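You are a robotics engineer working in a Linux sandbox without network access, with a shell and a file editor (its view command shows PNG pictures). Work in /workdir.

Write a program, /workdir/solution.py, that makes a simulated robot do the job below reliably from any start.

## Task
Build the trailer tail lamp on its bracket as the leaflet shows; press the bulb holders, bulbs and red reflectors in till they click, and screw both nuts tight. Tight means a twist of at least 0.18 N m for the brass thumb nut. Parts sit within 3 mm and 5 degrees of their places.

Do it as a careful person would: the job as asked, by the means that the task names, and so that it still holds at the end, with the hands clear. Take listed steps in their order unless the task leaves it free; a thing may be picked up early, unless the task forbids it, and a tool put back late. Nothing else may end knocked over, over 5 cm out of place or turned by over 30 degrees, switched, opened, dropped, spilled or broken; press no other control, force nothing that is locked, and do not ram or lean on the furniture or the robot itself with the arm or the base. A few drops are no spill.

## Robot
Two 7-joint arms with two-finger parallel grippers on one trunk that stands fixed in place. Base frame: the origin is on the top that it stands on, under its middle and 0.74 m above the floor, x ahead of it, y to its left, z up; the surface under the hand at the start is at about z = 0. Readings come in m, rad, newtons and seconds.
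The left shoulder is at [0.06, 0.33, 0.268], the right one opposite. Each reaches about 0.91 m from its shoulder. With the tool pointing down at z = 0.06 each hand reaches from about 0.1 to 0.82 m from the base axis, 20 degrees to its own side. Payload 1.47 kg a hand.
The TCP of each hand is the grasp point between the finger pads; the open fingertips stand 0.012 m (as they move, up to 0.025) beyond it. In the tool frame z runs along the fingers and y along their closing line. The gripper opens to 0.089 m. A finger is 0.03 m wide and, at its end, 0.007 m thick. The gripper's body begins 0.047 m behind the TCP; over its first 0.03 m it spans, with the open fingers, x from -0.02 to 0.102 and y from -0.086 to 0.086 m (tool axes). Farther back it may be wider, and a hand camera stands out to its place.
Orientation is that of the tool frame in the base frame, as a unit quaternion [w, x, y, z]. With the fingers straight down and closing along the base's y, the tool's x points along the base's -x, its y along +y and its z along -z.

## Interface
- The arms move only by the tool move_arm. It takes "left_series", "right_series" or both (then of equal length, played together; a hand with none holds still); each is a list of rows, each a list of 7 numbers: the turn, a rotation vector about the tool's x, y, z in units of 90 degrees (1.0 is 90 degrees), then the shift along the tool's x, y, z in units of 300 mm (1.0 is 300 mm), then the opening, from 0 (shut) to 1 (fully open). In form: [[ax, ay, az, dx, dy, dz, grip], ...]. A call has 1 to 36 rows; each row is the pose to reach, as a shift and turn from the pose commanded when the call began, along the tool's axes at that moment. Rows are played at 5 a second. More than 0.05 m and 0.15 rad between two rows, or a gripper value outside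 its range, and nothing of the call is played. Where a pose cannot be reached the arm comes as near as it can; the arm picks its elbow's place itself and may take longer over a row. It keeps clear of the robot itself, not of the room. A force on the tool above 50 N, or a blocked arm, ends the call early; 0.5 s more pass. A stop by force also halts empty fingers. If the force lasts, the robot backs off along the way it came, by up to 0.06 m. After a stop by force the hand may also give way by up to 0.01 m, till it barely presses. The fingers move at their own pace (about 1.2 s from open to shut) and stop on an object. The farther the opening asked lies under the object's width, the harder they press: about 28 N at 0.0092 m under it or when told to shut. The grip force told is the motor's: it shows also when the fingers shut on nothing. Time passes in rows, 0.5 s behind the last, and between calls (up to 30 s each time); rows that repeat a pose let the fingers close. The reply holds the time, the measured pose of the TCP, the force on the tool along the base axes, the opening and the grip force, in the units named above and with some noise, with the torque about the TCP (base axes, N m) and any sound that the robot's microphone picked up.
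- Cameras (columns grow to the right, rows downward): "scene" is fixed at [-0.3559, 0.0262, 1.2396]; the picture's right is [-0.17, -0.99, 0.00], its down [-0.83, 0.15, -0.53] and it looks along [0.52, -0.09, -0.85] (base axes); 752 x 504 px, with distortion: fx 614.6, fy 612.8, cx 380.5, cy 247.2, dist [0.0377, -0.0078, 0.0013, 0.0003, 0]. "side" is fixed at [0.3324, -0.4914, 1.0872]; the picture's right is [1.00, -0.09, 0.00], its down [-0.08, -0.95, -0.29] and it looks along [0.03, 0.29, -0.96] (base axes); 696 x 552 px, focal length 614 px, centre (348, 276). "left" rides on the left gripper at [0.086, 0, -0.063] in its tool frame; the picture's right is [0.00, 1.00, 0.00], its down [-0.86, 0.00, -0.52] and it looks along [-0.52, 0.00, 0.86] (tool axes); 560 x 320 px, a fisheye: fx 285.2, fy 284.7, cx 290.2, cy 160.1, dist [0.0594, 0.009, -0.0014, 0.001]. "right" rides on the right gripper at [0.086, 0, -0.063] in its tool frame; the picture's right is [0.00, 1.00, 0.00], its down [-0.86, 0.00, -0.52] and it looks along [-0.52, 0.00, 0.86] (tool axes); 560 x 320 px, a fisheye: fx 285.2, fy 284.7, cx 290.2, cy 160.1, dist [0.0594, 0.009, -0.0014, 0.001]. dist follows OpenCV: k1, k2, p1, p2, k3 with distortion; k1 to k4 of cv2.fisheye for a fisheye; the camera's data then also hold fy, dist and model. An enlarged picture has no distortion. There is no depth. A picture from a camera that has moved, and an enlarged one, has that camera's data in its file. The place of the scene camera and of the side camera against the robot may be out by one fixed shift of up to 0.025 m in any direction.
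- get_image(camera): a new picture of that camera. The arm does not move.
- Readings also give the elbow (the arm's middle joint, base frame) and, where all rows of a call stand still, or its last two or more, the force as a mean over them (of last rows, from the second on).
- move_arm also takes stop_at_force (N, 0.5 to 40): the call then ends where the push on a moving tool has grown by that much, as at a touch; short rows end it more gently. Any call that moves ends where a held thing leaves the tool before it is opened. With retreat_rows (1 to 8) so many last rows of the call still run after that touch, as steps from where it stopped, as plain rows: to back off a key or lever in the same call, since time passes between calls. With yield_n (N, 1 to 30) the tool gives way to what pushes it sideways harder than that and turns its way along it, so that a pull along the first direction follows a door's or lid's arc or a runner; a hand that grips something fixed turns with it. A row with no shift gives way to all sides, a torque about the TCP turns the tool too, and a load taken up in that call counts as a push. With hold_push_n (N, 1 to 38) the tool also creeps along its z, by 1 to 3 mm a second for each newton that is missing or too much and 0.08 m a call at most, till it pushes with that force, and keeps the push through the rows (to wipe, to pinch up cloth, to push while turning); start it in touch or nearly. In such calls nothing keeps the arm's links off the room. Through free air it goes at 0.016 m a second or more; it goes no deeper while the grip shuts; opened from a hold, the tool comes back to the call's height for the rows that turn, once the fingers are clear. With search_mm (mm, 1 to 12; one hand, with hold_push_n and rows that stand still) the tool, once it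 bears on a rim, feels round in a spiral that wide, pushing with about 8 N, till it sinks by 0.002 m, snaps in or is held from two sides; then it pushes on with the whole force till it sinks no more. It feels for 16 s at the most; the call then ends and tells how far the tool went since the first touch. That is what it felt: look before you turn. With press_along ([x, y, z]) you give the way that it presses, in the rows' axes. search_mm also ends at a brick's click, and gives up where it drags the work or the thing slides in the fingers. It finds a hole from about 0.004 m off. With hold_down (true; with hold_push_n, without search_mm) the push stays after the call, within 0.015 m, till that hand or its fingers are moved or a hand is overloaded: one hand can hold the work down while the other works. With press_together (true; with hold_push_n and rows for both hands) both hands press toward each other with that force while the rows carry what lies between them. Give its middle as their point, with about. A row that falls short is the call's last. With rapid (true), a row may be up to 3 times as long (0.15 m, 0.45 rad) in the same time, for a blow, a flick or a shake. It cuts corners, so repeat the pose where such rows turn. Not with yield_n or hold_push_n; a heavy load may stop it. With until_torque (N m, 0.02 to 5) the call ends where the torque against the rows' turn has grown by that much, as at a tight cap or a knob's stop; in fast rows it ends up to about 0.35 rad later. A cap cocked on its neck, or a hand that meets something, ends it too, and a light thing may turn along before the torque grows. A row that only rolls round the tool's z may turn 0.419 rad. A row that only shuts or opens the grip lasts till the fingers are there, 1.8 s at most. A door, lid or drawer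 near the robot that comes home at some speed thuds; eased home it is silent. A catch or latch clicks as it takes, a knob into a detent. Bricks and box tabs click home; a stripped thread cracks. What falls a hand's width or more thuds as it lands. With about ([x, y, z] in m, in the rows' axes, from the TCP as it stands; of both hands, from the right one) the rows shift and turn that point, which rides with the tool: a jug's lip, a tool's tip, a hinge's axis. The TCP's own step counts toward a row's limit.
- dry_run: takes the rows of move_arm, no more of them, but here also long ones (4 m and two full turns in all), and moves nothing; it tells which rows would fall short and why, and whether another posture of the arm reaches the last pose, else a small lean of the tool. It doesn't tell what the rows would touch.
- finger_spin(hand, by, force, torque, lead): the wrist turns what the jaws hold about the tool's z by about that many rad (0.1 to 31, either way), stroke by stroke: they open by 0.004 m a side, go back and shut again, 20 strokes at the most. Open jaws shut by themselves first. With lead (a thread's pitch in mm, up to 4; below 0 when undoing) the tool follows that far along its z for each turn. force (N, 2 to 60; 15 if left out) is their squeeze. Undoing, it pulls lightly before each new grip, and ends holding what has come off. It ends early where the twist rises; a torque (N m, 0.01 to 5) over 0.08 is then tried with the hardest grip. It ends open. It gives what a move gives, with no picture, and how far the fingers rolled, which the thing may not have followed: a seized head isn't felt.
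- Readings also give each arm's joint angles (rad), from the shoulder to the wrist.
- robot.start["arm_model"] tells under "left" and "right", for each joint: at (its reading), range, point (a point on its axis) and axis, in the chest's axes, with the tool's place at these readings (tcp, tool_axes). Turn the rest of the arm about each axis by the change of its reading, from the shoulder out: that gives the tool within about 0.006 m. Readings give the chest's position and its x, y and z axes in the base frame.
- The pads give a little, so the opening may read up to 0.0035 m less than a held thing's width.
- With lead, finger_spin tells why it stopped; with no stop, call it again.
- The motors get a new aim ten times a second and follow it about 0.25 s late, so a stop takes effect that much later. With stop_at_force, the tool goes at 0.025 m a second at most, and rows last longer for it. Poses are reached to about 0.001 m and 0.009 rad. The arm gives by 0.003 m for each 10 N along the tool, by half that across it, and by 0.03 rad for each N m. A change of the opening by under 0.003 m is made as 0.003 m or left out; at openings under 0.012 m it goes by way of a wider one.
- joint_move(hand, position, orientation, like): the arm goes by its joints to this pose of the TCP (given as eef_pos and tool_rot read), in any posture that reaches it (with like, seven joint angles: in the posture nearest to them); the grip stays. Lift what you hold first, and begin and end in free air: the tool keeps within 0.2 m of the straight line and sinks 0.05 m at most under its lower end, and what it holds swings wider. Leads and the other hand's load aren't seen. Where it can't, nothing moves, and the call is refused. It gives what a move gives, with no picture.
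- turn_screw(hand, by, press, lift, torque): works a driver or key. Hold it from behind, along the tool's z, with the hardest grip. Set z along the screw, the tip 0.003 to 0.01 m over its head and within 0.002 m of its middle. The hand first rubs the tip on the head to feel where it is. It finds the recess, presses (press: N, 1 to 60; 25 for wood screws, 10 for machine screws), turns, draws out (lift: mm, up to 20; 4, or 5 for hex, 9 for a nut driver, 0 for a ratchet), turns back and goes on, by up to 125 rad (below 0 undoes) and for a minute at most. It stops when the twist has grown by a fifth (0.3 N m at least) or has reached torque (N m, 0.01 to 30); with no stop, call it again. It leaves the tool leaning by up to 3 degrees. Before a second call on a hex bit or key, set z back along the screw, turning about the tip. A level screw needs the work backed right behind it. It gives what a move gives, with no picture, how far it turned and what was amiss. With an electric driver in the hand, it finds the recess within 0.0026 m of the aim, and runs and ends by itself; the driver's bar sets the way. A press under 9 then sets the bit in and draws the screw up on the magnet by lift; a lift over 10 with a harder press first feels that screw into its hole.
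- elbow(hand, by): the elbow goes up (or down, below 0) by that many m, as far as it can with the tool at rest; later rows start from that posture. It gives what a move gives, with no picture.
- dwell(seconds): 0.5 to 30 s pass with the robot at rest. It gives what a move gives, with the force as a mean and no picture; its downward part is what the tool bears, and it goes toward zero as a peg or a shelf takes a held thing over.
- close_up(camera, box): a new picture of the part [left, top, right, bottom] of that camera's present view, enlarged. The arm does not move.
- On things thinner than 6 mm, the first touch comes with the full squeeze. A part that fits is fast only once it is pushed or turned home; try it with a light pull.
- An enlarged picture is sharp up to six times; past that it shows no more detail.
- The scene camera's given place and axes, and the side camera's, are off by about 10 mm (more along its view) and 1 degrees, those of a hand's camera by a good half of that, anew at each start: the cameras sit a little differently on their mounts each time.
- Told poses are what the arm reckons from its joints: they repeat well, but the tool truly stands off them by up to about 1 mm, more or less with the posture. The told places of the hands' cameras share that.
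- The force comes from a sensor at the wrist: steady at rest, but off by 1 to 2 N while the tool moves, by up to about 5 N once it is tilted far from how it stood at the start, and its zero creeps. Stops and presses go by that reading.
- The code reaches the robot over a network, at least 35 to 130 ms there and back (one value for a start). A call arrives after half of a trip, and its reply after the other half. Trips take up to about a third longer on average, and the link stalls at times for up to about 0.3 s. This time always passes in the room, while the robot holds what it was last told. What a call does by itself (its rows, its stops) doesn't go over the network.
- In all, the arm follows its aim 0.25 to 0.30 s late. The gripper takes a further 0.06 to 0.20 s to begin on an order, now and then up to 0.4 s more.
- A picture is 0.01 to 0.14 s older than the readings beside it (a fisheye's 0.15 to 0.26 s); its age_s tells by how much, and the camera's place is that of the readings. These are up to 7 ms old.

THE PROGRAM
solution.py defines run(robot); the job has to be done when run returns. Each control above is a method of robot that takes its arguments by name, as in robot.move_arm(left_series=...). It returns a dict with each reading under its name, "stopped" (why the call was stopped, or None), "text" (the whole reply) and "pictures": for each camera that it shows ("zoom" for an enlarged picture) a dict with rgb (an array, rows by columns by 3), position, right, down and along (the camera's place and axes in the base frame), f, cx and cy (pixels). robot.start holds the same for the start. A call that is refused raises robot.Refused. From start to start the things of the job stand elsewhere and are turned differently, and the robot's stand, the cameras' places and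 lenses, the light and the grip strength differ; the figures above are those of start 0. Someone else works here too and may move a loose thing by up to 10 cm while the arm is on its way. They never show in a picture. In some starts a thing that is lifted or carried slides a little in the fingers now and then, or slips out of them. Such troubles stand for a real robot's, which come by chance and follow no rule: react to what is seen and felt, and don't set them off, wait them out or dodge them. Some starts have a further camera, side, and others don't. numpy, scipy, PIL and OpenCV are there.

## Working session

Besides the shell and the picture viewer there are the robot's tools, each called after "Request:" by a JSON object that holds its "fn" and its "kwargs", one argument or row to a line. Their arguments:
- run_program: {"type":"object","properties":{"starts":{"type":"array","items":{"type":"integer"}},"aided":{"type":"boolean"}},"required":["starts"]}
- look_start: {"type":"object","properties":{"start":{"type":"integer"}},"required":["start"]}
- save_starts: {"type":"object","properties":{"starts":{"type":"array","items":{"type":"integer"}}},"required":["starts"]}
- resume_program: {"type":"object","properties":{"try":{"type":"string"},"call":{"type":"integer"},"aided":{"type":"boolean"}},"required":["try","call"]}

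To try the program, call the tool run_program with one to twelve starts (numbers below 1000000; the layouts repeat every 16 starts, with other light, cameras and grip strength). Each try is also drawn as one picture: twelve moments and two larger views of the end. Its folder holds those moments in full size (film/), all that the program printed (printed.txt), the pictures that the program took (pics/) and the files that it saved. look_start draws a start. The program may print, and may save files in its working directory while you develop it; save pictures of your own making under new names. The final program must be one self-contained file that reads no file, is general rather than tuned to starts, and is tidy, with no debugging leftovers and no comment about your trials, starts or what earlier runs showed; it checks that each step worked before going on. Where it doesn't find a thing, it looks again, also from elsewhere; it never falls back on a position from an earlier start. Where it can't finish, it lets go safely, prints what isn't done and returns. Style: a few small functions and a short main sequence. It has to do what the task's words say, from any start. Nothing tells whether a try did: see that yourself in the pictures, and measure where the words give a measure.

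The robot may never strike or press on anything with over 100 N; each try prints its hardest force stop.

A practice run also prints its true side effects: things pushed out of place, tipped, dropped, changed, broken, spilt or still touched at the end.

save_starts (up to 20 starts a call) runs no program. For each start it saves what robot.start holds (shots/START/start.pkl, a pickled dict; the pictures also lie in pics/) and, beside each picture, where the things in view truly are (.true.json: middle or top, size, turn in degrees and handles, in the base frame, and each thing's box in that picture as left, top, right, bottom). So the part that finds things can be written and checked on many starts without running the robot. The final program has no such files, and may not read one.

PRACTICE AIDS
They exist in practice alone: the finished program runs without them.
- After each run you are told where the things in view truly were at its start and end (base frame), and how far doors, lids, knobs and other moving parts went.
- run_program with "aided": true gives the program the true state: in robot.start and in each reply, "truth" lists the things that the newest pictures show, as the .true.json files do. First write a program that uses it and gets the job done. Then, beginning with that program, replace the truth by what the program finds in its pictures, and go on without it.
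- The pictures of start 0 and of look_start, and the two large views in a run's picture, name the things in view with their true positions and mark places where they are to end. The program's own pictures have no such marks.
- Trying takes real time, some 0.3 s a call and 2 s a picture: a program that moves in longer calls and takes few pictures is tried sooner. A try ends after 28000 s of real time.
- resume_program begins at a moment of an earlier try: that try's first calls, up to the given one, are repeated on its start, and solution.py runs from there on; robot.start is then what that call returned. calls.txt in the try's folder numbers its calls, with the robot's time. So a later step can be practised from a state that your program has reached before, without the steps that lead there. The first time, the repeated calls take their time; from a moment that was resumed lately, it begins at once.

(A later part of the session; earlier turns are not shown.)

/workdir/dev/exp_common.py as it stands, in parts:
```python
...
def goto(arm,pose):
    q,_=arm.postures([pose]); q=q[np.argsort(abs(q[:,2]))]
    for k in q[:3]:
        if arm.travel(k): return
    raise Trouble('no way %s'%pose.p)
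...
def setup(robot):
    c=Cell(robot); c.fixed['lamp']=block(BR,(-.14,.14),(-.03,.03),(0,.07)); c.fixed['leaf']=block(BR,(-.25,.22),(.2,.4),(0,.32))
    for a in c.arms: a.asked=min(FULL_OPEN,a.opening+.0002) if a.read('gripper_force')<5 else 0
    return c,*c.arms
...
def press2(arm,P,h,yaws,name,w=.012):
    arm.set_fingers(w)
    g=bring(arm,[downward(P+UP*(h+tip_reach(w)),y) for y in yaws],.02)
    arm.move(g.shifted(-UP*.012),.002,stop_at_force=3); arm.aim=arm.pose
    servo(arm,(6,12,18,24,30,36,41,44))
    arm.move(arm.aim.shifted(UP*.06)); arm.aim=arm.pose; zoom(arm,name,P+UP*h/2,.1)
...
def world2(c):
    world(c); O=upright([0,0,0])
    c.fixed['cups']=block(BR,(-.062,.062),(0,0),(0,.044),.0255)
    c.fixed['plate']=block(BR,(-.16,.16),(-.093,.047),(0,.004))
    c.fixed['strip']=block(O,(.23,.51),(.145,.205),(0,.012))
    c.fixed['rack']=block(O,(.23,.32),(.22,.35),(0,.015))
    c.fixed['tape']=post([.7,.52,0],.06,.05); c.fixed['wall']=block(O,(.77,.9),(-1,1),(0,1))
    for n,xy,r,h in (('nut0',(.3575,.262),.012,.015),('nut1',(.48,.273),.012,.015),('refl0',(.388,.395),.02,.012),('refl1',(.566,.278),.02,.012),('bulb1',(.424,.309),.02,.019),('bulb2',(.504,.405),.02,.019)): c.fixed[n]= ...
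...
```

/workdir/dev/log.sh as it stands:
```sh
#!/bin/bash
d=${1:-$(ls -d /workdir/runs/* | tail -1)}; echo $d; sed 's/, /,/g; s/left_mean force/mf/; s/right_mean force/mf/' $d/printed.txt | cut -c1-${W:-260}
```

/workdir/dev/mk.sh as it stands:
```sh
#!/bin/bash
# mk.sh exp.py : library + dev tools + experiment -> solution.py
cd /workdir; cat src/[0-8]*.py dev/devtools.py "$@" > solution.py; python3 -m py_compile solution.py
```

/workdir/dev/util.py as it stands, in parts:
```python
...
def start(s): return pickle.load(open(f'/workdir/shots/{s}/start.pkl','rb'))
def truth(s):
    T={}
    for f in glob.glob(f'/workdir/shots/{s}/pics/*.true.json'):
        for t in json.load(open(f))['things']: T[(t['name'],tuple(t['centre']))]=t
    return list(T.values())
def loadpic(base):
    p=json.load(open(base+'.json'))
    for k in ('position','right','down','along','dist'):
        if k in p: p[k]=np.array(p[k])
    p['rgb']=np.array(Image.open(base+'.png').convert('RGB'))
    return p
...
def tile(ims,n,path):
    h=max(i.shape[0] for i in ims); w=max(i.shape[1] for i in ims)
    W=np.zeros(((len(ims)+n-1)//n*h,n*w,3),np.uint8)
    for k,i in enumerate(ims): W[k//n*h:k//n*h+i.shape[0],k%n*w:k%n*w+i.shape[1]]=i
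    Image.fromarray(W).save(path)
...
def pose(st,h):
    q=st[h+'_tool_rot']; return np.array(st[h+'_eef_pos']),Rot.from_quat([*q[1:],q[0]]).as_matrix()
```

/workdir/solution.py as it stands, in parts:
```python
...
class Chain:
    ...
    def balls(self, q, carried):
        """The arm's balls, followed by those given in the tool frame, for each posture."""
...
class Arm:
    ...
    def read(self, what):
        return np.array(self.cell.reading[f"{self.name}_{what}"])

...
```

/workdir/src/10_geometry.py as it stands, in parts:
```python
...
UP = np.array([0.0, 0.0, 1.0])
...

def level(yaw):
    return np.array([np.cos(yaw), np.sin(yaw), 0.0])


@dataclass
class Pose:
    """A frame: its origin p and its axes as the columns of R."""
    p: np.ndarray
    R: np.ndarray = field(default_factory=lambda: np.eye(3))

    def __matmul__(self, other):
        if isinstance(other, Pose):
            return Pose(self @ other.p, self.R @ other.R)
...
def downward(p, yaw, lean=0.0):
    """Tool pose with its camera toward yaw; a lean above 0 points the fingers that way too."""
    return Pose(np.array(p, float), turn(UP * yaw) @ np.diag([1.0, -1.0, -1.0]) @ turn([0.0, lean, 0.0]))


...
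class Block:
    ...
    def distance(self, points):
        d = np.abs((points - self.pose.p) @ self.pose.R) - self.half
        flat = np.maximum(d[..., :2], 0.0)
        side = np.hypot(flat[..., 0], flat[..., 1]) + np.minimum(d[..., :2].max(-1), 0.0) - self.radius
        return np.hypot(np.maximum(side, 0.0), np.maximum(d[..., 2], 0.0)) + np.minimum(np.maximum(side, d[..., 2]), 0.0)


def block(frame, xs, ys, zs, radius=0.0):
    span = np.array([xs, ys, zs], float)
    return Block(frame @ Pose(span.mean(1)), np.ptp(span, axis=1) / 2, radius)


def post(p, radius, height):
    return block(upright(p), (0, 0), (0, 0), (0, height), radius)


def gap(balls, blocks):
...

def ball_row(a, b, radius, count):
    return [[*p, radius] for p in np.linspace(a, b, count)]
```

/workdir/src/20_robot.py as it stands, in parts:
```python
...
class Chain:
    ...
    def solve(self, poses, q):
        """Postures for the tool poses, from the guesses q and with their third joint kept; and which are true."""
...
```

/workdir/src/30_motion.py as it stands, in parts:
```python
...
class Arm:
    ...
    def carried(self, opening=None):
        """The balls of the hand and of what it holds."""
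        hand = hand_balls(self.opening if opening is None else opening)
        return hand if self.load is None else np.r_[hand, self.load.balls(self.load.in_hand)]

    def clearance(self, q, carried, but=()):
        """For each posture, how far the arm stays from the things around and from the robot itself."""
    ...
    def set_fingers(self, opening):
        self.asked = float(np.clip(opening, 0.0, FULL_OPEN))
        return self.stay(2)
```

```bash
cd /workdir; W=500 dev/log.sh | grep -v 'joint [lr]\|try ' | grep 'stop\|rel\|heard\|finge\|REF\|Err\|Trou\|g2[0-9].* mf' | sed 's/mf: \[[^]]*\]//; s/ g[0-9.]* / /' | head -120
```

```text
  [8] 647s move_ l  p[0.2542,0.2585,0.0415] F[0.5,-0.8,-0.2] w0.0204 
  [14] 656s move_ l {'stop_at_force': 4} p[0.3702,0.0651,0.0801] F[0.1,-0.6,0.4] w0.0204 stopped in row 15 (left hand): FORCE
  rel [ 0.2    -0.4779  0.8185]
  [24] joint_move REFUSED it found no way there; nothing moved
  [31] 681s move_ r  p[0.2502,0.3097,0.0415] F[0.0,0.9,0.2] w0.0204 
  [38] 692s move_ r {'stop_at_force': 4} p[0.3708,-0.1702,0.0768] F[0.1,0.9,0.4] w0.0204 stopped in row 15 (right hand): FORCE
  rel [ 0.8    -0.2     1.3364]
  [51] 708s move_ l  p[0.3879,0.3951,0.027] F[0.2,-0.7,0.0] w0.0396 
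  [58] 717s move_ l {'stop_at_force': 4} p[0.3043,0.07,0.0379] F[0.3,-0.6,0.0] w0.0396 stopped in row 7 (left hand): FORCE
  rel [0.3    0.     7.0112]
  [59] 718s move_ l  p[0.3043,0.0699,0.0379] F[-0.4,0.2,2.5] w0.0396 
  [60] 720s move_ l  p[0.3047,0.0696,0.0378] F[-1.5,1.2,7.1] w0.0396 
  [61] 721s move_ l  p[0.305,0.0694,0.0379] F[-1.9,0.8,9.3] w0.0396 
  [62] 722s move_ l  p[0.3054,0.0692,0.0374] F[-0.5,1.7,12.0] w0.0396 
  [63] 724s move_ l  p[0.3057,0.0693,0.0367] F[-0.3,1.2,11.9] w0.0396 
  [71] 733s move_ l {'stop_at_force': 3} p[0.3042,0.0702,0.0445] F[0.3,-0.9,0.8] w0.0156 stopped in row 10 (left hand): FORCE
  [77] 742s move_ l  p[0.3044,0.0692,0.043] F[-5.9,5.3,30.4] w0.0168  | heard: snap
  [87] 753s move_ l  p[0.5657,0.278,0.0271] F[-0.1,-0.7,0.1] w0.04 
  [95] 766s move_ l {'stop_at_force': 4} p[0.3043,-0.1706,0.038] F[-0.1,-0.5,0.1] w0.04 stopped in row 8 (left hand): FORCE
  rel [ 0.3    -0.6     7.1112]
  [96] 767s move_ l  p[0.3043,-0.1707,0.038] F[-0.2,-0.2,2.3] w0.04 
  [97] 769s move_ l  p[0.3044,-0.1708,0.038] F[-0.2,-0.4,4.9] w0.04 
  [98] 770s move_ l  p[0.3044,-0.1709,0.038] F[-1.2,1.8,8.8] w0.04 
  [99] 772s move_ l  p[0.3053,-0.1712,0.0367] F[-0.5,1.6,9.7] w0.04 
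  [100] 773s move_ l  p[0.3059,-0.1712,0.0359] F[0.7,0.7,9.5] w0.04 
  [108] 782s move_ l {'stop_at_force': 3} p[0.3033,-0.1707,0.0512] F[-0.2,-0.6,0.3] w0.0156 stopped in row 8 (left hand): FORCE
  [126] 806s move_ l  p[0.3574,0.2618,0.0293] F[-0.1,-0.8,-0.5] w0.026 
  [132] 816s move_ l {'stop_at_force': 3} p[0.3698,0.0704,0.0909] F[-0.5,-0.5,0.0] w0.026 stopped in row 19 (left hand): FORCE
  rel [-0.2     0.4    -8.0432]
  [134] 846s finge l {'by': 6.28,'lead': 1.25,'torque': 0.25} p[0.37,0.0696,0.0894] F[-0.2,-1.0,0.2] w0.0388  | fingers rolled: 6.283 | strokes: 4
  rel [ 0.     -0.4    -9.5432] [0.15,-0.03,0.0] [0.461,0.023,0.239,2.461,-0.017,0.663,-0.862]
  [136] 898s finge l {'by': 12.56,'lead': 1.25,'torque': 0.25} p[0.3696,0.0697,0.0869] F[-0.3,-0.9,0.1] w0.0388  | fingers rolled: 12.566 | strokes: 6
  rel [ -0.4     -0.3    -12.0432] [0.14,-0.06,0.0] [0.384,0.024,0.319,2.471,-0.037,0.644,-0.836]
  [138] 952s finge l {'by': 12.56,'lead': 1.25,'torque': 0.25} p[0.3698,0.0697,0.083] F[-0.1,-1.1,-0.2] w0.0396  | fingers rolled: 12.566 | strokes: 6
  rel [ -0.2     -0.3    -15.9432] [0.16,-0.03,0.01] [0.353,0.035,0.354,2.473,-0.063,0.632,-0.812]
  [140] 989s finge l {'by': 12.56,'lead': 1.25,'torque': 0.25} p[0.3697,0.0695,0.0803] F[-0.2,-0.8,-0.5] w0.0384  | fingers rolled: 6.231 | strokes: 5 | stopped: the twist at the wrist rose to the torque asked for
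  rel [ -0.3     -0.5    -18.6432] [0.13,-0.04,0.0] [0.365,0.038,0.342,2.482,-0.061,0.613,0.161]
  [151] 1000s move_ l  p[0.4795,0.2727,0.0284] F[-0.5,-0.7,-0.5] w0.0256 
  [158] 1009s move_ l {'stop_at_force': 3} p[0.3695,-0.1709,0.0988] F[0.0,-1.0,-0.3] w0.0256 stopped in row 12 (left hand): FORCE
  rel [-0.5    -0.9    -0.1432]
  [159] 1016s move_ l {'hold_push_n': 6,'search_mm': 3} p[0.3701,-0.1676,0.0903] F[-1.4,-2.0,0.3] w0.0256  | the left tool went since the first touch: [0.0002,0.0035,-0.0082] | stopped in row 3 (left hand): it sank and bears again,or is held from two sides; the commanded pose is now the measured one
  rel [ 0.1     2.4    -8.6432]
  [161] 1045s finge l {'by': 6.28,'lead': 2,'torque': 0.25} p[0.3702,-0.1703,0.0894] F[-0.2,-0.9,-0.7] w0.0388  | fingers rolled: 6.283 | strokes: 4
  rel [ 0.2    -0.3    -9.5432] [0.14,-0.03,0.0] [0.838,0.557,0.202,1.702,-0.108,0.894,-0.501]
  [163] 1098s finge l {'by': 12.56,'lead': 2,'torque': 0.25} p[0.37,-0.1704,0.0872] F[-0.3,-1.1,-0.2] w0.0384  | fingers rolled: 12.566 | strokes: 6
  rel [  0.      -0.4    -11.7432] [0.17,-0.06,0.0] [0.709,0.579,0.358,1.703,-0.223,0.897,-0.431]
  [165] 1152s finge l {'by': 12.56,'lead': 2,'torque': 0.25} p[0.3702,-0.1698,0.0856] F[-0.4,-0.9,-0.6] w0.0384  | fingers rolled: 12.566 | strokes: 6
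  rel [  0.2      0.2    -13.3432] [0.14,-0.06,0.0] [0.672,0.59,0.401,1.703,-0.258,0.901,-0.415]
  [167] 1189s finge l {'by': 12.56,'lead': 2,'torque': 0.25} p[0.3703,-0.1695,0.0848] F[-0.4,-1.1,-0.8] w0.0384  | fingers rolled: 6.196 | strokes: 5 | stopped: the twist at the wrist rose to the torque asked for
  rel [  0.3      0.5    -14.1432] [0.17,-0.06,0.0] [0.607,0.604,0.476,1.71,-0.311,0.899,-0.731]
```

```bash
cd /workdir/dev;  python3 -c "
from util import *
d='/workdir/runs/013_start8/'
ims=[loadpic(d+n)['rgb'] for n in ['washer0_held','washer1_held','washer0_done','refl0_held','refl0_done','refl1_done','nut0_held','nut0_on','nut0_1','nut0_done','nut1_on','nut1_done']]
ims=[cv2.resize(i,(380,380),interpolation=cv2.INTER_AREA) for i in ims]
tile(ims,4,'/tmp/a.png')
"; cd ..; W=200 dev/log.sh | grep -A14 '\[71\]\|\[108\]' | sed 's/mf: \[[^]]*\]//'
```

```text
  [71] 733s move_ l {'stop_at_force': 3} p[0.3042,0.0702,0.0445] F[0.3,-0.9,0.8] w0.0156 g0.1 stopped in row 10 (left hand): FORCE
  [72] 734s move_ l  p[0.3047,0.0696,0.0446] F[-0.7,-0.1,4.9] w0.0156 g0.2 
  [73] 736s move_ l  p[0.3048,0.0696,0.0445] F[-2.1,0.7,9.8] w0.0156 g0.4 
  [74] 737s move_ l  p[0.3048,0.0695,0.0444] F[-3.7,2.1,14.7] w0.0159 g0.9 
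  [75] 739s move_ l  p[0.3048,0.0694,0.0443] F[-3.4,4.0,21.2] w0.0164 g1.7 
  [76] 740s move_ l  p[0.3048,0.0694,0.0441] F[-4.0,4.2,25.2] w0.0164 g2.6 
  [77] 742s move_ l  p[0.3044,0.0692,0.043] F[-5.9,5.3,30.4] w0.0168 g2.7  | heard: snap
  [78] 743s move_ l  p[0.3015,0.0721,0.0896] F[0.3,-0.8,-0.8] w0.0156 g0.1 
   try [0.566  0.278  0.0269] -0.39 [ 0.1028  0.4434  0.      2.0891 -0.0001  0.6091 -0.2899] 0.022 0.085 [ True]
  [80] 745s joint l  p[0.4289,0.2525,0.1433] F[-0.3,-1.0,-0.5] w0.0156 g0.1 
  [81] 747s joint l  p[0.5663,0.2783,0.0965] F[-0.1,-0.8,-0.2] w0.0156 g0.1 
  [83] 749s move_ l  p[0.5658,0.2779,0.0967] F[0.0,-1.0,-0.1] w0.062 g0.0 
  [85] 750s move_ l  p[0.5657,0.2782,0.0412] F[0.1,-0.8,-0.3] w0.062 g0.0 
  [86] 752s move_ l  p[0.5657,0.278,0.027] F[-0.1,-0.7,-0.3] w0.062 g0.1 
  [87] 753s move_ l  p[0.5657,0.278,0.0271] F[-0.1,-0.7,0.1] w0.04 g28.3 
--
  [108] 782s move_ l {'stop_at_force': 3} p[0.3033,-0.1707,0.0512] F[-0.2,-0.6,0.3] w0.0156 g0.0 stopped in row 8 (left hand): FORCE
  [109] 783s move_ l  p[0.3038,-0.1708,0.0509] F[-1.2,0.3,3.5] w0.0156 g0.6 
  [110] 785s move_ l  p[0.3036,-0.1711,0.0508] F[-1.3,-0.1,6.1] w0.0156 g0.4 
  [111] 786s move_ l  p[0.3038,-0.1714,0.0507] F[-3.7,2.9,12.1] w0.0159 g1.7 
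  [112] 788s move_ l  p[0.3036,-0.1717,0.0505] F[-4.5,4.7,18.6] w0.0164 g2.1 
  [113] 790s move_ l  p[0.3029,-0.1718,0.0503] F[-3.9,6.0,23.2] w0.0168 g2.9 
  [114] 791s move_ l  p[0.3027,-0.1717,0.0503] F[-4.2,6.1,28.8] w0.0168 g3.9 
  [115] 793s move_ l  p[0.3027,-0.1714,0.0503] F[-5.8,9.1,35.4] w0.0159 g10.6 
  [116] 795s move_ l  p[0.3023,-0.1707,0.0501] F[-5.1,9.3,38.5] w0.014 g10.5 
  [117] 797s move_ l  p[0.299,-0.1641,0.086] F[0.1,-0.9,-0.3] w0.0159 g0.1 
   try [0.3575 0.262  0.0289] -0.39 [ 0.2254 -0.0794  0.      2.8374  0.0001  0.3837 -0.1674] 0.012 0.094 [ True]
  [119] 798s joint l  p[0.337,-0.2047,0.1759] F[-0.1,-0.6,-0.4] w0.0159 g0.0 
  [120] 800s joint l  p[0.3571,0.2616,0.099] F[-0.1,-0.4,-0.4] w0.0159 g0.0 
  [122] 802s move_ l  p[0.3572,0.2615,0.099] F[0.1,-0.5,-0.2] w0.046 g0.0 
  [124] 803s move_ l  p[0.3577,0.262,0.0444] F[-0.2,-0.7,-0.3] w0.046 g0.2 
```

View /tmp/a.png

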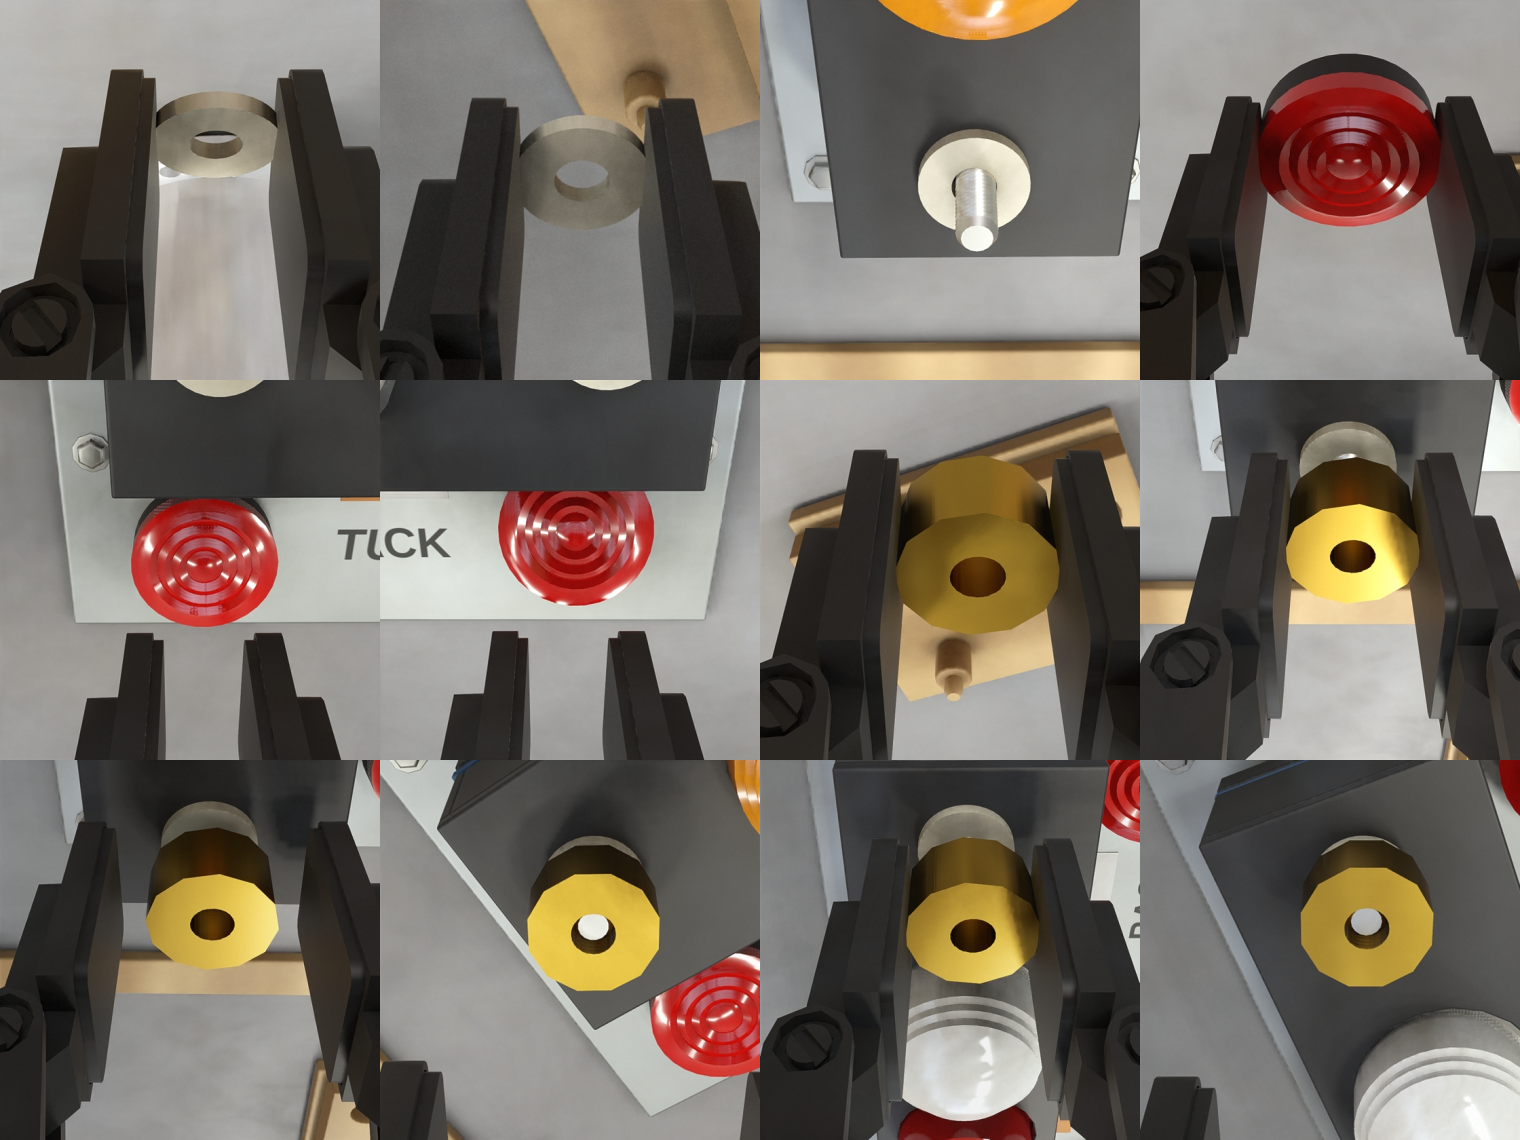

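```bash
cd /workdir
cd dev; python3 -c "
from util import *
for s in range(16):
    T=truth(s)+truth(s+16); g=[t for t in T if 'gasket' in t['name']][0]; w=np.unique(np.round([t['centre'][:2] for t in T if 'washer' in t['name']],3),axis=0)
    st=start(s); a=np.radians(g['yaw']); v=np.array([np.cos(a),np.sin(a)]); c=np.array(g['centre'][:2]); v*=np.sign(v@c); u=np.array([v[1],-v[0]])
    print(s,'gasket',c,g['yaw'],'bracket~',c+u*.225,'robot uv',-(c+u*.225)@np.array([u,v]).T,'L',st['left_eef_pos'],'R',st['right_eef_pos'],list(st['pictures']))
"
```

```text
0 gasket [ 0.244 -0.003] 45.0 bracket~ [ 0.4031 -0.1621] robot uv [-0.3997 -0.1704] L [0.375, 0.1116, 0.3576] R [0.4407, -0.3231, 0.2924] ['scene', 'right', 'left', 'side']
1 gasket [ 0.202 -0.024] 3.0 bracket~ [ 0.2138 -0.2487] robot uv [-0.2595 -0.2005] L [0.463, -0.0234, 0.2983] R [0.3521, -0.4015, 0.3408] ['scene', 'right', 'left', 'side']
2 gasket [0.549 0.324] -46.0 bracket~ [0.3871 0.1677] robot uv [ 0.395  -0.1483] L [0.3713, 0.4993, 0.3235] R [0.3876, 0.054, 0.3331] ['scene', 'right', 'left', 'side']
3 gasket [0.582 0.318] -45.0 bracket~ [0.4229 0.1589] robot uv [ 0.4114 -0.1867] L [0.3573, 0.4518, 0.3315] R [0.388, 0.0518, 0.344] ['scene', 'right', 'left', 'side']
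4 gasket [0.362 0.428] 2.0 bracket~ [0.3699 0.2031] robot uv [ 0.1901 -0.3767] L [0.1868, 0.7099, 0.3079] R [0.4547, 0.0837, 0.2732] ['scene', 'right', 'left', 'side']
5 gasket [0.397 0.174] 0.0 bracket~ [ 0.397 -0.051] robot uv [-0.051 -0.397] L [0.4073, 0.2202, 0.3091] R [0.3722, -0.1225, 0.3139] ['scene', 'right', 'left', 'side']
6 gasket [ 0.238 -0.023] 1.0 bracket~ [ 0.2419 -0.248 ] robot uv [-0.2522 -0.2376] L [0.5029, 0.0198, 0.3489] R [0.3218, -0.4076, 0.3645] ['scene', 'right', 'left', 'side']
7 gasket [0.572 0.305] -40.0 bracket~ [0.4274 0.1326] robot uv [ 0.3763 -0.2421] L [0.3742, 0.5204, 0.3022] R [0.463, 0.0087, 0.3271] ['scene', 'right', 'left', 'side']
8 gasket [0.37  0.175] 0.0 bracket~ [ 0.37 -0.05] robot uv [-0.05 -0.37] L [0.3931, 0.3914, 0.2986] R [0.4602, -0.0529, 0.3619] ['scene', 'right', 'left', 'side']
9 gasket [0.32  0.175] 0.0 bracket~ [ 0.32 -0.05] robot uv [-0.05 -0.32] L [0.4328, 0.4171, 0.3349] R [0.4629, -0.0055, 0.3596] ['scene', 'right', 'left', 'side']
10 gasket [0.37  0.175] 0.0 bracket~ [ 0.37 -0.05] robot uv [-0.05 -0.37] L [0.4615, 0.4456, 0.3593] R [0.4622, 0.0223, 0.2884] ['scene', 'right', 'left', 'side']
11 gasket [0.315 0.184] -1.0 bracket~ [ 0.3111 -0.041 ] robot uv [-0.0355 -0.3117] L [0.4078, 0.3871, 0.3367] R [0.3817, -0.0874, 0.3226] ['scene', 'right', 'left', 'side']
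12 gasket [0.562 0.322] -45.0 bracket~ [0.4029 0.1629] robot uv [ 0.4001 -0.1697] L [0.3316, 0.4288, 0.3749] R [0.454, 0.0881, 0.28] ['scene', 'right', 'left', 'side']
13 gasket [0.287 0.433] 1.0 bracket~ [0.2909 0.208 ] robot uv [ 0.2029 -0.2945] L [0.4438, 0.4636, 0.3619] R [0.4623, 0.0182, 0.351] ['scene', 'right', 'left', 'side']
14 gasket [0.36  0.159] -1.0 bracket~ [ 0.3561 -0.066 ] robot uv [-0.0597 -0.3572] L [0.3624, 0.2883, 0.3627] R [0.3852, -0.0742, 0.3235] ['scene', 'right', 'left', 'side']
15 gasket [0.562 0.322] -45.0 bracket~ [0.4029 0.1629] robot uv [ 0.4001 -0.1697] L [0.399, 0.5017, 0.2776] R [0.3878, 0.0563, 0.3076] ['scene', 'right', 'left', 'side']
```

```bash
cd /workdir; python3 - <<'EOF'
s=open('src/10_geometry.py').read()
s=s.replace('''def level(yaw):
    return np.array([np.cos(yaw), np.sin(yaw), 0.0])
''','''def level(yaw):
    return np.stack([np.cos(yaw), np.sin(yaw), 0.0 * yaw], -1)


def around(count):
    return np.arange(count) * 2 * np.pi / count


def grid(xs, ys, step, z=0.0):
    x, y = np.meshgrid(np.arange(xs[0], xs[1] + 1e-9, step), np.arange(ys[0], ys[1] + 1e-9, step))
    return np.c_[x.ravel(), y.ravel(), np.full(x.size, z)]
''')
s=s.replace('''np.minimum(np.maximum(side, d[..., 2]), 0.0)

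''','''np.minimum(np.maximum(side, d[..., 2]), 0.0)

    def hides(self, eye, points, margin=0.0):
        """Which points lie behind the block, grown by a margin, as seen from the eye."""
        normals = np.r_[level(around(24)), [UP, -UP]]
        limits = np.abs(normals) @ self.half + 0.99 * self.radius * (normals[:, 2] == 0) + margin
        normals = normals @ self.pose.R.T
        rate = (points - eye) @ normals.T + 1e-12
        reach = (limits - (eye - self.pose.p) @ normals.T) / rate
        return np.where(rate < 0, reach, 0.0).max(1) < np.where(rate > 0, reach, 1.0).min(1, initial=1.0)

''')
s+='''def balls_hide(balls, eye, points):
    """Which points lie behind any of the balls, as seen from the eye."""
    centres, sight = balls[:, :3] - eye, points - eye
    length = np.linalg.norm(sight, axis=1, keepdims=True)
    along = sight @ centres.T / length
    near = np.clip(along, 0.0, length)
    return ((centres ** 2).sum(1) - 2 * near * along + near ** 2 < balls[:, 3] ** 2).any(1)


'''
s=s.replace('''def ball_row(a, b, radius, count):
    return [[*p, radius] for p in np.linspace(a, b, count)]


def balls_hide''','''def ball_row(a, b, radius, count):
    return [[*p, radius] for p in np.linspace(a, b, count)]


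def balls_hide''')
open('src/10_geometry.py','w').write(s)
EOF
tail -22 src/10_geometry.py; cd dev; python3 -c "
from util import *
st=start(8); print({k:v for k,v in st['pictures']['left'].items() if k!='rgb'}); print(st['arm_model']['left']['range'])
p=loadpic('/workdir/runs/013_start8/nut0_held'); print({k:v for k,v in p.items() if k not in('rgb','state')})
for n in ['a1','a2']:
  p=loadpic('/workdir/runs/004_start24/'+n); print(p['f'],p['cx'],p['cy'])
"; grep -n 'close_up' ../runs/004_start24/solution.py ../runs/004_start24/calls.txt | head -5; grep -n "'a1'\|'a2'" ../runs/004_start24/solution.py
```

```text
    return least


def ball_gap(balls, others):
    """Least distance from each set of balls to another set (one for all, or one each)."""
    d = np.linalg.norm(balls[..., :, None, :3] - others[..., None, :, :3], axis=-1)
    return (d - balls[..., :, None, 3] - others[..., None, :, 3]).min((-1, -2))


def ball_row(a, b, radius, count):
    return [[*p, radius] for p in np.linspace(a, b, count)]


def balls_hide(balls, eye, points):
    """Which points lie behind any of the balls, as seen from the eye."""
    centres, sight = balls[:, :3] - eye, points - eye
    length = np.linalg.norm(sight, axis=1, keepdims=True)
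    along = sight @ centres.T / length
    near = np.clip(along, 0.0, length)
    return ((centres ** 2).sum(1) - 2 * near * along + near ** 2 < balls[:, 3] ** 2).any(1)


{'position': array([0.3077, 0.3914, 0.3621]), 'right': array([ 0.0022,  1.    , -0.0003]), 'down': array([ 0.8559, -0.0018,  0.517 ]), 'along': array([ 0.517 , -0.0014, -0.8559]), 'f': 285.2, 'cx': 290.2, 'cy': 160.1, 'fy': 284.7, 'dist': array([ 0.0594,  0.009 , -0.0014,  0.001 ]), 'model': 'fisheye', 'age_s': 0.219}
[[-3.05433, 3.05433], [-2.02458, 2.05949], [-3.05433, 3.05433], [-0.05236, 3.15905], [-3.05433, 3.05433], [-1.65806, 3.10669], [-3.05433, 3.05433]]
{'position': array([0.4381, 0.229 , 0.1624]), 'right': array([-0.3824, -0.924 ,  0.0006]), 'down': array([-0.7904,  0.3274,  0.5178]), 'along': array([-0.4786,  0.1975, -0.8556]), 'f': 1083.4, 'cx': 280.5, 'cy': 8.0, 'age_s': 0.201}
519.9 303.1 280.0
184.1 298.4 279.9
../runs/004_start24/solution.py:35:        r=s.call('close_up',camera=cam,box=box) if box else s.call('get_image',camera=cam)
../runs/004_start24/calls.txt:3:3 1.1 s close_up
../runs/004_start24/calls.txt:4:4 1.4 s close_up
../runs/004_start24/calls.txt:18:18 26.0 s close_up
../runs/004_start24/calls.txt:21:21 29.7 s close_up
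47:    r=b.pic('left','a1',[140,80,420,240]); print(r['text'],r.keys(),b.dt,{k:v for k,v in r['pictures']['zoom'].items() if k!='rgb'})
48:    r=b.pic('left','a2',[0,0,560,320]); print(r['text'],r.keys(),b.dt,{k:v for k,v in r['pictures']['zoom'].items() if k!='rgb'})
```

```bash
cd /workdir; cat > dev/e8.py <<'EOF'
def probe(arm,start,ends,tag):
    try: goto(arm,start)
    except Trouble as e: print('nogo',tag); return
    for end in ends:
        rows=arm.rows(end,.008); n=len(rows)
        t=arm.cell.robot.dry_run(**{arm.name+'_series':np.array(rows).tolist()})['text']
        poses=[Pose(start.p+(end.p-start.p)*k/n,start.R) for k in range(1,n+1)]
        q,ok=arm.chain.solve(poses,[arm.joints]*n); th,ro=arm.clearance(q,arm.carried())
        print(tag,end.p,'n',n,'ok',ok.sum(),np.round(ro*1000).astype(int).tolist(),'\n     ',t[:420])
def run(robot):
    c,L,R=setup(robot); world2(c); L.set_fingers(.045); R.set_fingers(.045)
    goto(R,downward([.1,-.65,.3],-1.5))
    for yaw in (-.8,.8,-2.4):
        probe(L,downward([.2,.1,.1],yaw),[downward(p,yaw) for p in ([.03,.02,.04],[.0,.07,.04],[.11,.25,.04])],f'mast {yaw}')
    probe(L,downward([.26,.25,.1],-.4,-.5),[downward(p,-.4,-.5) for p in ([.11,.31,.04],)],'base lean')
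    probe(L,downward([.26,.25,.1],-.4,-.8),[downward(p,-.4,-.8) for p in ([.11,.31,.04],)],'base lean')
    goto(L,downward([.1,.65,.3],1.5))
    for yaw in (1.1,2.7,-.5):
        probe(R,downward([.27,.13,.1],yaw),[downward(p,yaw) for p in ([.12,.29,.04],[.2,.35,.04])],f'other {yaw}')
EOF
dev/mk.sh dev/exp_common.py dev/e8.py
```

```text
(no output)
```

Request:
{"fn": "run_program", "kwargs": {
  "starts": [8]
}}

```text
start 8: the program ran to its end; ended at 44 s after 35 calls; force stops 0; side effects: none; picture: runs/014_start8/film.png
truly, at the start (base frame, m): blue lamp gasket middle [0.37, 0.175, 0.014], turned 0.0 degrees; black lamp cover middle [0.37, -0.275, 0.017], turned 0.0 degrees; chrome reflector cup middle [0.198, -0.104, 0.013], turned -145.0 degrees; orange lamp lens middle [0.375, -0.447, 0.019], turned 80.0 degrees; chrome reflector cup middle [0.541, -0.356, 0.013], turned -111.0 degrees; red lamp lens middle [0.182, -0.276, 0.019], turned 78.0 degrees; chrome reflector cup middle [0.251, -0.391, 0.013], turned 126.0 degrees; white lamp lens middle [0.527, -0.462, 0.019], turned -157.0 degrees; nylon washer middle [0.25, 0.31, 0.02], turned -90.0 degrees; nylon washer middle [0.25, 0.26, 0.02], turned -90.0 degrees; orange bulb holder middle [0.192, 0.269, 0.014], turned -166.0 degrees; orange lamp bulb middle [0.461, -0.002, 0.009], turned -107.0 degrees; red bulb holder middle [0.294, 0.372, 0.014], turned -73.0 degrees; red lamp bulb middle [0.424, 0.309, 0.009], turned -88.0 degrees; white bulb holder middle [0.691, 0.34, 0.014], turned -53.0 degrees; white lamp bulb middle [0.504, 0.405, 0.009], turned 167.0 degrees
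truly, at the end (base frame, m): blue lamp gasket middle [0.37, 0.175, 0.014], turned 0.0 degrees; black lamp cover middle [0.37, -0.275, 0.017], turned 0.0 degrees; chrome reflector cup middle [0.198, -0.104, 0.013], turned -145.0 degrees; orange lamp lens middle [0.375, -0.447, 0.019], turned 80.0 degrees; chrome reflector cup middle [0.541, -0.356, 0.013], turned -111.0 degrees; red lamp lens middle [0.182, -0.276, 0.019], turned 78.0 degrees; chrome reflector cup middle [0.251, -0.391, 0.013], turned 126.0 degrees; white lamp lens middle [0.527, -0.462, 0.019], turned -157.0 degrees; nylon washer middle [0.25, 0.31, 0.02], turned -90.0 degrees; nylon washer middle [0.25, 0.26, 0.02], turned -90.0 degrees; orange bulb holder middle [0.192, 0.269, 0.014], turned -166.0 degrees; orange lamp bulb middle [0.461, -0.002, 0.009], turned -107.0 degrees; red bulb holder middle [0.294, 0.372, 0.014], turned -73.0 degrees; red lamp bulb middle [0.424, 0.309, 0.009], turned -88.0 degrees; white bulb holder middle [0.691, 0.34, 0.014], turned -53.0 degrees; white lamp bulb middle [0.504, 0.405, 0.009], turned 167.0 degrees
, -61] 
      right hand would fall short: row 15, 16, 17, 18, 19, 20, 21, 22, 23, 24, 25, 26, 27, 28, 29 (row 15: the arm would meet the other arm; short by 0.007 m and 0.0 rad; no clear posture reaches the last pose from here)
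other 1.1 [0.2  0.35 0.04] n 30 ok 30 [90, 89, 89, 88, 87, 87, 86, 85, 84, 84, 83, 78, 72, 67, 61, 56, 50, 45, 40, 35, 30, 26, 22, 18, 15, 12, 7, 1, -5, -10] 
      right hand would fall short: row 18, 19, 20, 21, 22, 23, 24, 25, 26, 27, 28, 29, 30 (row 18: the arm would meet the other arm; short by 0.003 m and 0.0 rad; no clear posture reaches the last pose from here; it does with the tool turned by [0.122, 0.227, 0.0] rad about the base axes)
  [17] 40s joint r  p[0.2698, 0.1296, 0.1002] F[-0.1, -0.3, 0.0] w0.0452 g0.0 
other 2.7 [0.12 0.29 0.04] n 29 ok 29 [90, 90, 89, 89, 89, 88, 87, 79, 72, 64, 57, 49, 42, 34, 27, 19, 12, 4, -3, -10, -18, -25, -32, -38, -45, -50, -53, -54, -61] 
      right hand would fall short: row 15, 16, 17, 18, 19, 20, 21, 22, 23, 24, 25, 26, 27, 28, 29 (row 15: the arm would meet the other arm; short by 0.008 m and 0.0 rad; no clear posture reaches the last pose from here)
other 2.7 [0.2  0.35 0.04] n 30 ok 30 [90, 89, 89, 88, 87, 87, 86, 83, 77, 70, 64, 58, 51, 46, 40, 34, 29, 25, 20, 16, 13, 10, 8, 7, 6, 6, 7, 2, -3, -9] 
      right hand would fall short: row 18, 19, 20, 21, 22, 23, 24, 25, 26, 27, 28, 29, 30 (row 18: the arm would meet the other arm; short by 0.003 m and 0.0 rad; no clear posture reaches the last pose from here; it does with the tool turned by [0.227, 0.471, 0.0] rad about the base axes)
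  [18] 44s joint r  p[0.2696, 0.1297, 0.1004] F[0.1, -0.3, 0.4] w0.0452 g0.1 
other -0.5 [0.12 0.29 0.04] n 29 ok 29 [90, 90, 89, 89, 89, 88, 88, 87, 87, 82, 75, 67, 60, 52, 45, 38, 30, 22, 15, 7, -1, -8, -16, -24, -31, -39, -46, -54, -61] 
      right hand would fall short: row 15, 16, 17, 18, 19, 20, 21, 22, 23, 24, 25, 26, 27, 28, 29 (row 15: the arm would meet the other arm; short by 0.008 m and 0.0 rad; no clear posture reaches the last pose from here)
other -0.5 [0.2  0.35 0.04] n 30 ok 30 [90, 89, 89, 88, 87, 87, 86, 85, 84, 83, 83, 78, 72, 67, 61, 56, 50, 45, 40, 35, 30, 26, 22, 18, 15, 11, 5, -1, -7, -12] 
      right hand would fall short: row 18, 19, 20, 21, 22, 23, 24, 25, 26, 27, 28, 29, 30 (row 18: the arm would meet the other arm; short by 0.004 m and 0.0 rad; no clear posture reaches the last pose from here; it does with the tool turned by [0.122, 0.227, 0.0] rad about the base axes)
```

```bash
cd /workdir; W=450 dev/log.sh | grep -v 's joint [lr]\|move_'
```

```text
/workdir/runs/014_start8
mast -0.8 [0.03 0.02 0.04] n 25 ok 25 [74,66,59,51,44,37,30,23,16,10,5,-2,-9,-16,-20,-22,-22,-20,-18,-19,-24,-29,-36,-44,-48] 
      left hand would fall short: row 19,20,21,22,23,24,25 (row 19: the arm would meet the robot's body; short by 0.011 m and 0.0 rad; no clear posture reaches the last pose from here)
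mast -0.8 [0.   0.07 0.04] n 27 ok 27 [74,66,59,51,44,36,29,23,17,11,8,6,3,1,-2,-4,-7,-9,-11,-12,-13,-14,-16,-17,-18,-19,-18] 
      left hand would fall short: row 21,22,23,24,25,26,27 (row 21: the arm would meet the robot's body; short by 0.005 m and 0.0 rad; no clear posture reaches the last pose from here)
mast -0.8 [0.11 0.25 0.04] n 24 ok 7 [79,77,75,70,62,55,47,44,44,44,44,44,44,44,35,17,-14,-14,-14,-17,-24,-30,-37,-43] 
      left hand would fall short: row 16,17,18,19,20,21,22,23,24 (row 16: joint 2,4 at its end (1 is at the shoulder); short by 0.01 m and 0.0 rad; no clear posture reaches the last pose from here)
mast 0.8 [0.03 0.02 0.04] n 25 ok 25 [84,84,84,84,78,72,65,59,54,48,41,34,26,19,11,4,-2,-7,-11,-14,-16,-19,-21,-26,-31] 
      left hand would fall short: row 21,22,23,24,25 (row 21: the arm would meet the robot's body; short by 0.007 m and 0.0 rad; no clear posture reaches the last pose from here)
mast 0.8 [0.   0.07 0.04] n 27 ok 27 [83,83,83,83,80,74,68,62,57,52,48,44,40,33,26,20,14,8,4,2,-2,-4,-11,-17,-18,-19,-18] 
      left hand would fall short: row 25,26,27 (row 25: the arm would meet the robot's body; short by 0.009 m and 0.0 rad; no clear posture reaches the last pose from here)
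mast 0.8 [0.11 0.25 0.04] n 24 ok 7 [82,81,77,69,62,54,47,43,43,43,43,43,43,43,35,17,-14,-14,-14,-14,-14,-20,-27,-34] 
      left hand would fall short: row 16,17,18,19,20,21,22,23,24 (row 16: joint 2,4 at its end (1 is at the shoulder); short by 0.01 m and 0.0 rad; no clear posture reaches the last pose from here)
mast -2.4 [0.03 0.02 0.04] n 25 ok 25 [60,54,48,42,37,32,28,24,21,19,17,14,12,5,-2,-8,-13,-17,-19,-18,-16,-19,-21,-24,-26] 
      left hand would fall short: row 17,18,19,20,21,22,23,24,25 (row 17: the arm would meet the robot's body; short by 0.007 m and 0.0 rad; no clear posture reaches the last pose from here)
mast -2.4 [0.   0.07 0.04] n 27 ok 27 [60,54,48,42,37,32,28,25,23,21,19,16,12,5,-2,-9,-15,-20,-23,-22,-19,-14,-14,-19,-20,-20,-18] 
      left hand would fall short: row 17,18,19,20,21,22,23,24,25,26,27 (row 17: the arm would meet the robot's body; short by 0.011 m and 0.0 rad; no clear posture reaches the last pose from here)
mast -2.4 [0.11 0.25 0.04] n 24 ok 7 [63,60,57,55,54,54,48,45,45,45,45,45,45,45,35,17,-14,-14,-14,-14,-14,-18,-24,-31] 
      left hand would fall short: row 16,17,18,19,20,21,22,23,24 (row 16: joint 2,4 at its end (1 is at the shoulder); short by 0.01 m and 0.0 rad; no clear posture reaches the last pose from here)
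base lean [0.11 0.31 0.04] n 22 ok 16 [91,91,91,90,90,89,88,88,81,74,67,59,52,45,38,31,31,36,41,43,43,43] 
      left hand would fall short: row 16,17,18,19,20,21,22 (row 16: the arm would meet the robot's body; short by 0.008 m and 0.0 rad; no clear posture reaches the last pose from here)
base lean [0.11 0.31 0.04] n 22 ok 22 [94,94,94,94,94,94,93,86,78,71,64,57,50,43,36,29,22,15,8,2,-5,-11] 
      left hand would fall short: row 16,17,18,19,20,21,22 (row 16: the arm would meet the robot's body; short by 0.011 m and 0.0 rad; no clear posture reaches the last pose from here)
other 1.1 [0.12 0.29 0.04] n 29 ok 29 [90,90,89,89,89,88,88,87,87,82,75,67,60,52,45,38,30,22,15,7,-1,-8,-16,-24,-31,-39,-46,-54,-61] 
      right hand would fall short: row 15,16,17,18,19,20,21,22,23,24,25,26,27,28,29 (row 15: the arm would meet the other arm; short by 0.007 m and 0.0 rad; no clear posture reaches the last pose from here)
other 1.1 [0.2  0.35 0.04] n 30 ok 30 [90,89,89,88,87,87,86,85,84,84,83,78,72,67,61,56,50,45,40,35,30,26,22,18,15,12,7,1,-5,-10] 
      right hand would fall short: row 18,19,20,21,22,23,24,25,26,27,28,29,30 (row 18: the arm would meet the other arm; short by 0.003 m and 0.0 rad; no clear posture reaches the last pose from here; it does with the tool turned by [0.122,0.227,0.0] rad about the base axes)
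other 2.7 [0.12 0.29 0.04] n 29 ok 29 [90,90,89,89,89,88,87,79,72,64,57,49,42,34,27,19,12,4,-3,-10,-18,-25,-32,-38,-45,-50,-53,-54,-61] 
      right hand would fall short: row 15,16,17,18,19,20,21,22,23,24,25,26,27,28,29 (row 15: the arm would meet the other arm; short by 0.008 m and 0.0 rad; no clear posture reaches the last pose from here)
other 2.7 [0.2  0.35 0.04] n 30 ok 30 [90,89,89,88,87,87,86,83,77,70,64,58,51,46,40,34,29,25,20,16,13,10,8,7,6,6,7,2,-3,-9] 
      right hand would fall short: row 18,19,20,21,22,23,24,25,26,27,28,29,30 (row 18: the arm would meet the other arm; short by 0.003 m and 0.0 rad; no clear posture reaches the last pose from here; it does with the tool turned by [0.227,0.471,0.0] rad about the base axes)
other -0.5 [0.12 0.29 0.04] n 29 ok 29 [90,90,89,89,89,88,88,87,87,82,75,67,60,52,45,38,30,22,15,7,-1,-8,-16,-24,-31,-39,-46,-54,-61] 
      right hand would fall short: row 15,16,17,18,19,20,21,22,23,24,25,26,27,28,29 (row 15: the arm would meet the other arm; short by 0.008 m and 0.0 rad; no clear posture reaches the last pose from here)
other -0.5 [0.2  0.35 0.04] n 30 ok 30 [90,89,89,88,87,87,86,85,84,83,83,78,72,67,61,56,50,45,40,35,30,26,22,18,15,11,5,-1,-7,-12] 
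      right hand would fall short: row 18,19,20,21,22,23,24,25,26,27,28,29,30 (row 18: the arm would meet the other arm; short by 0.004 m and 0.0 rad; no clear posture reaches the last pose from here; it does with the tool turned by [0.122,0.227,0.0] rad about the base axes)
```

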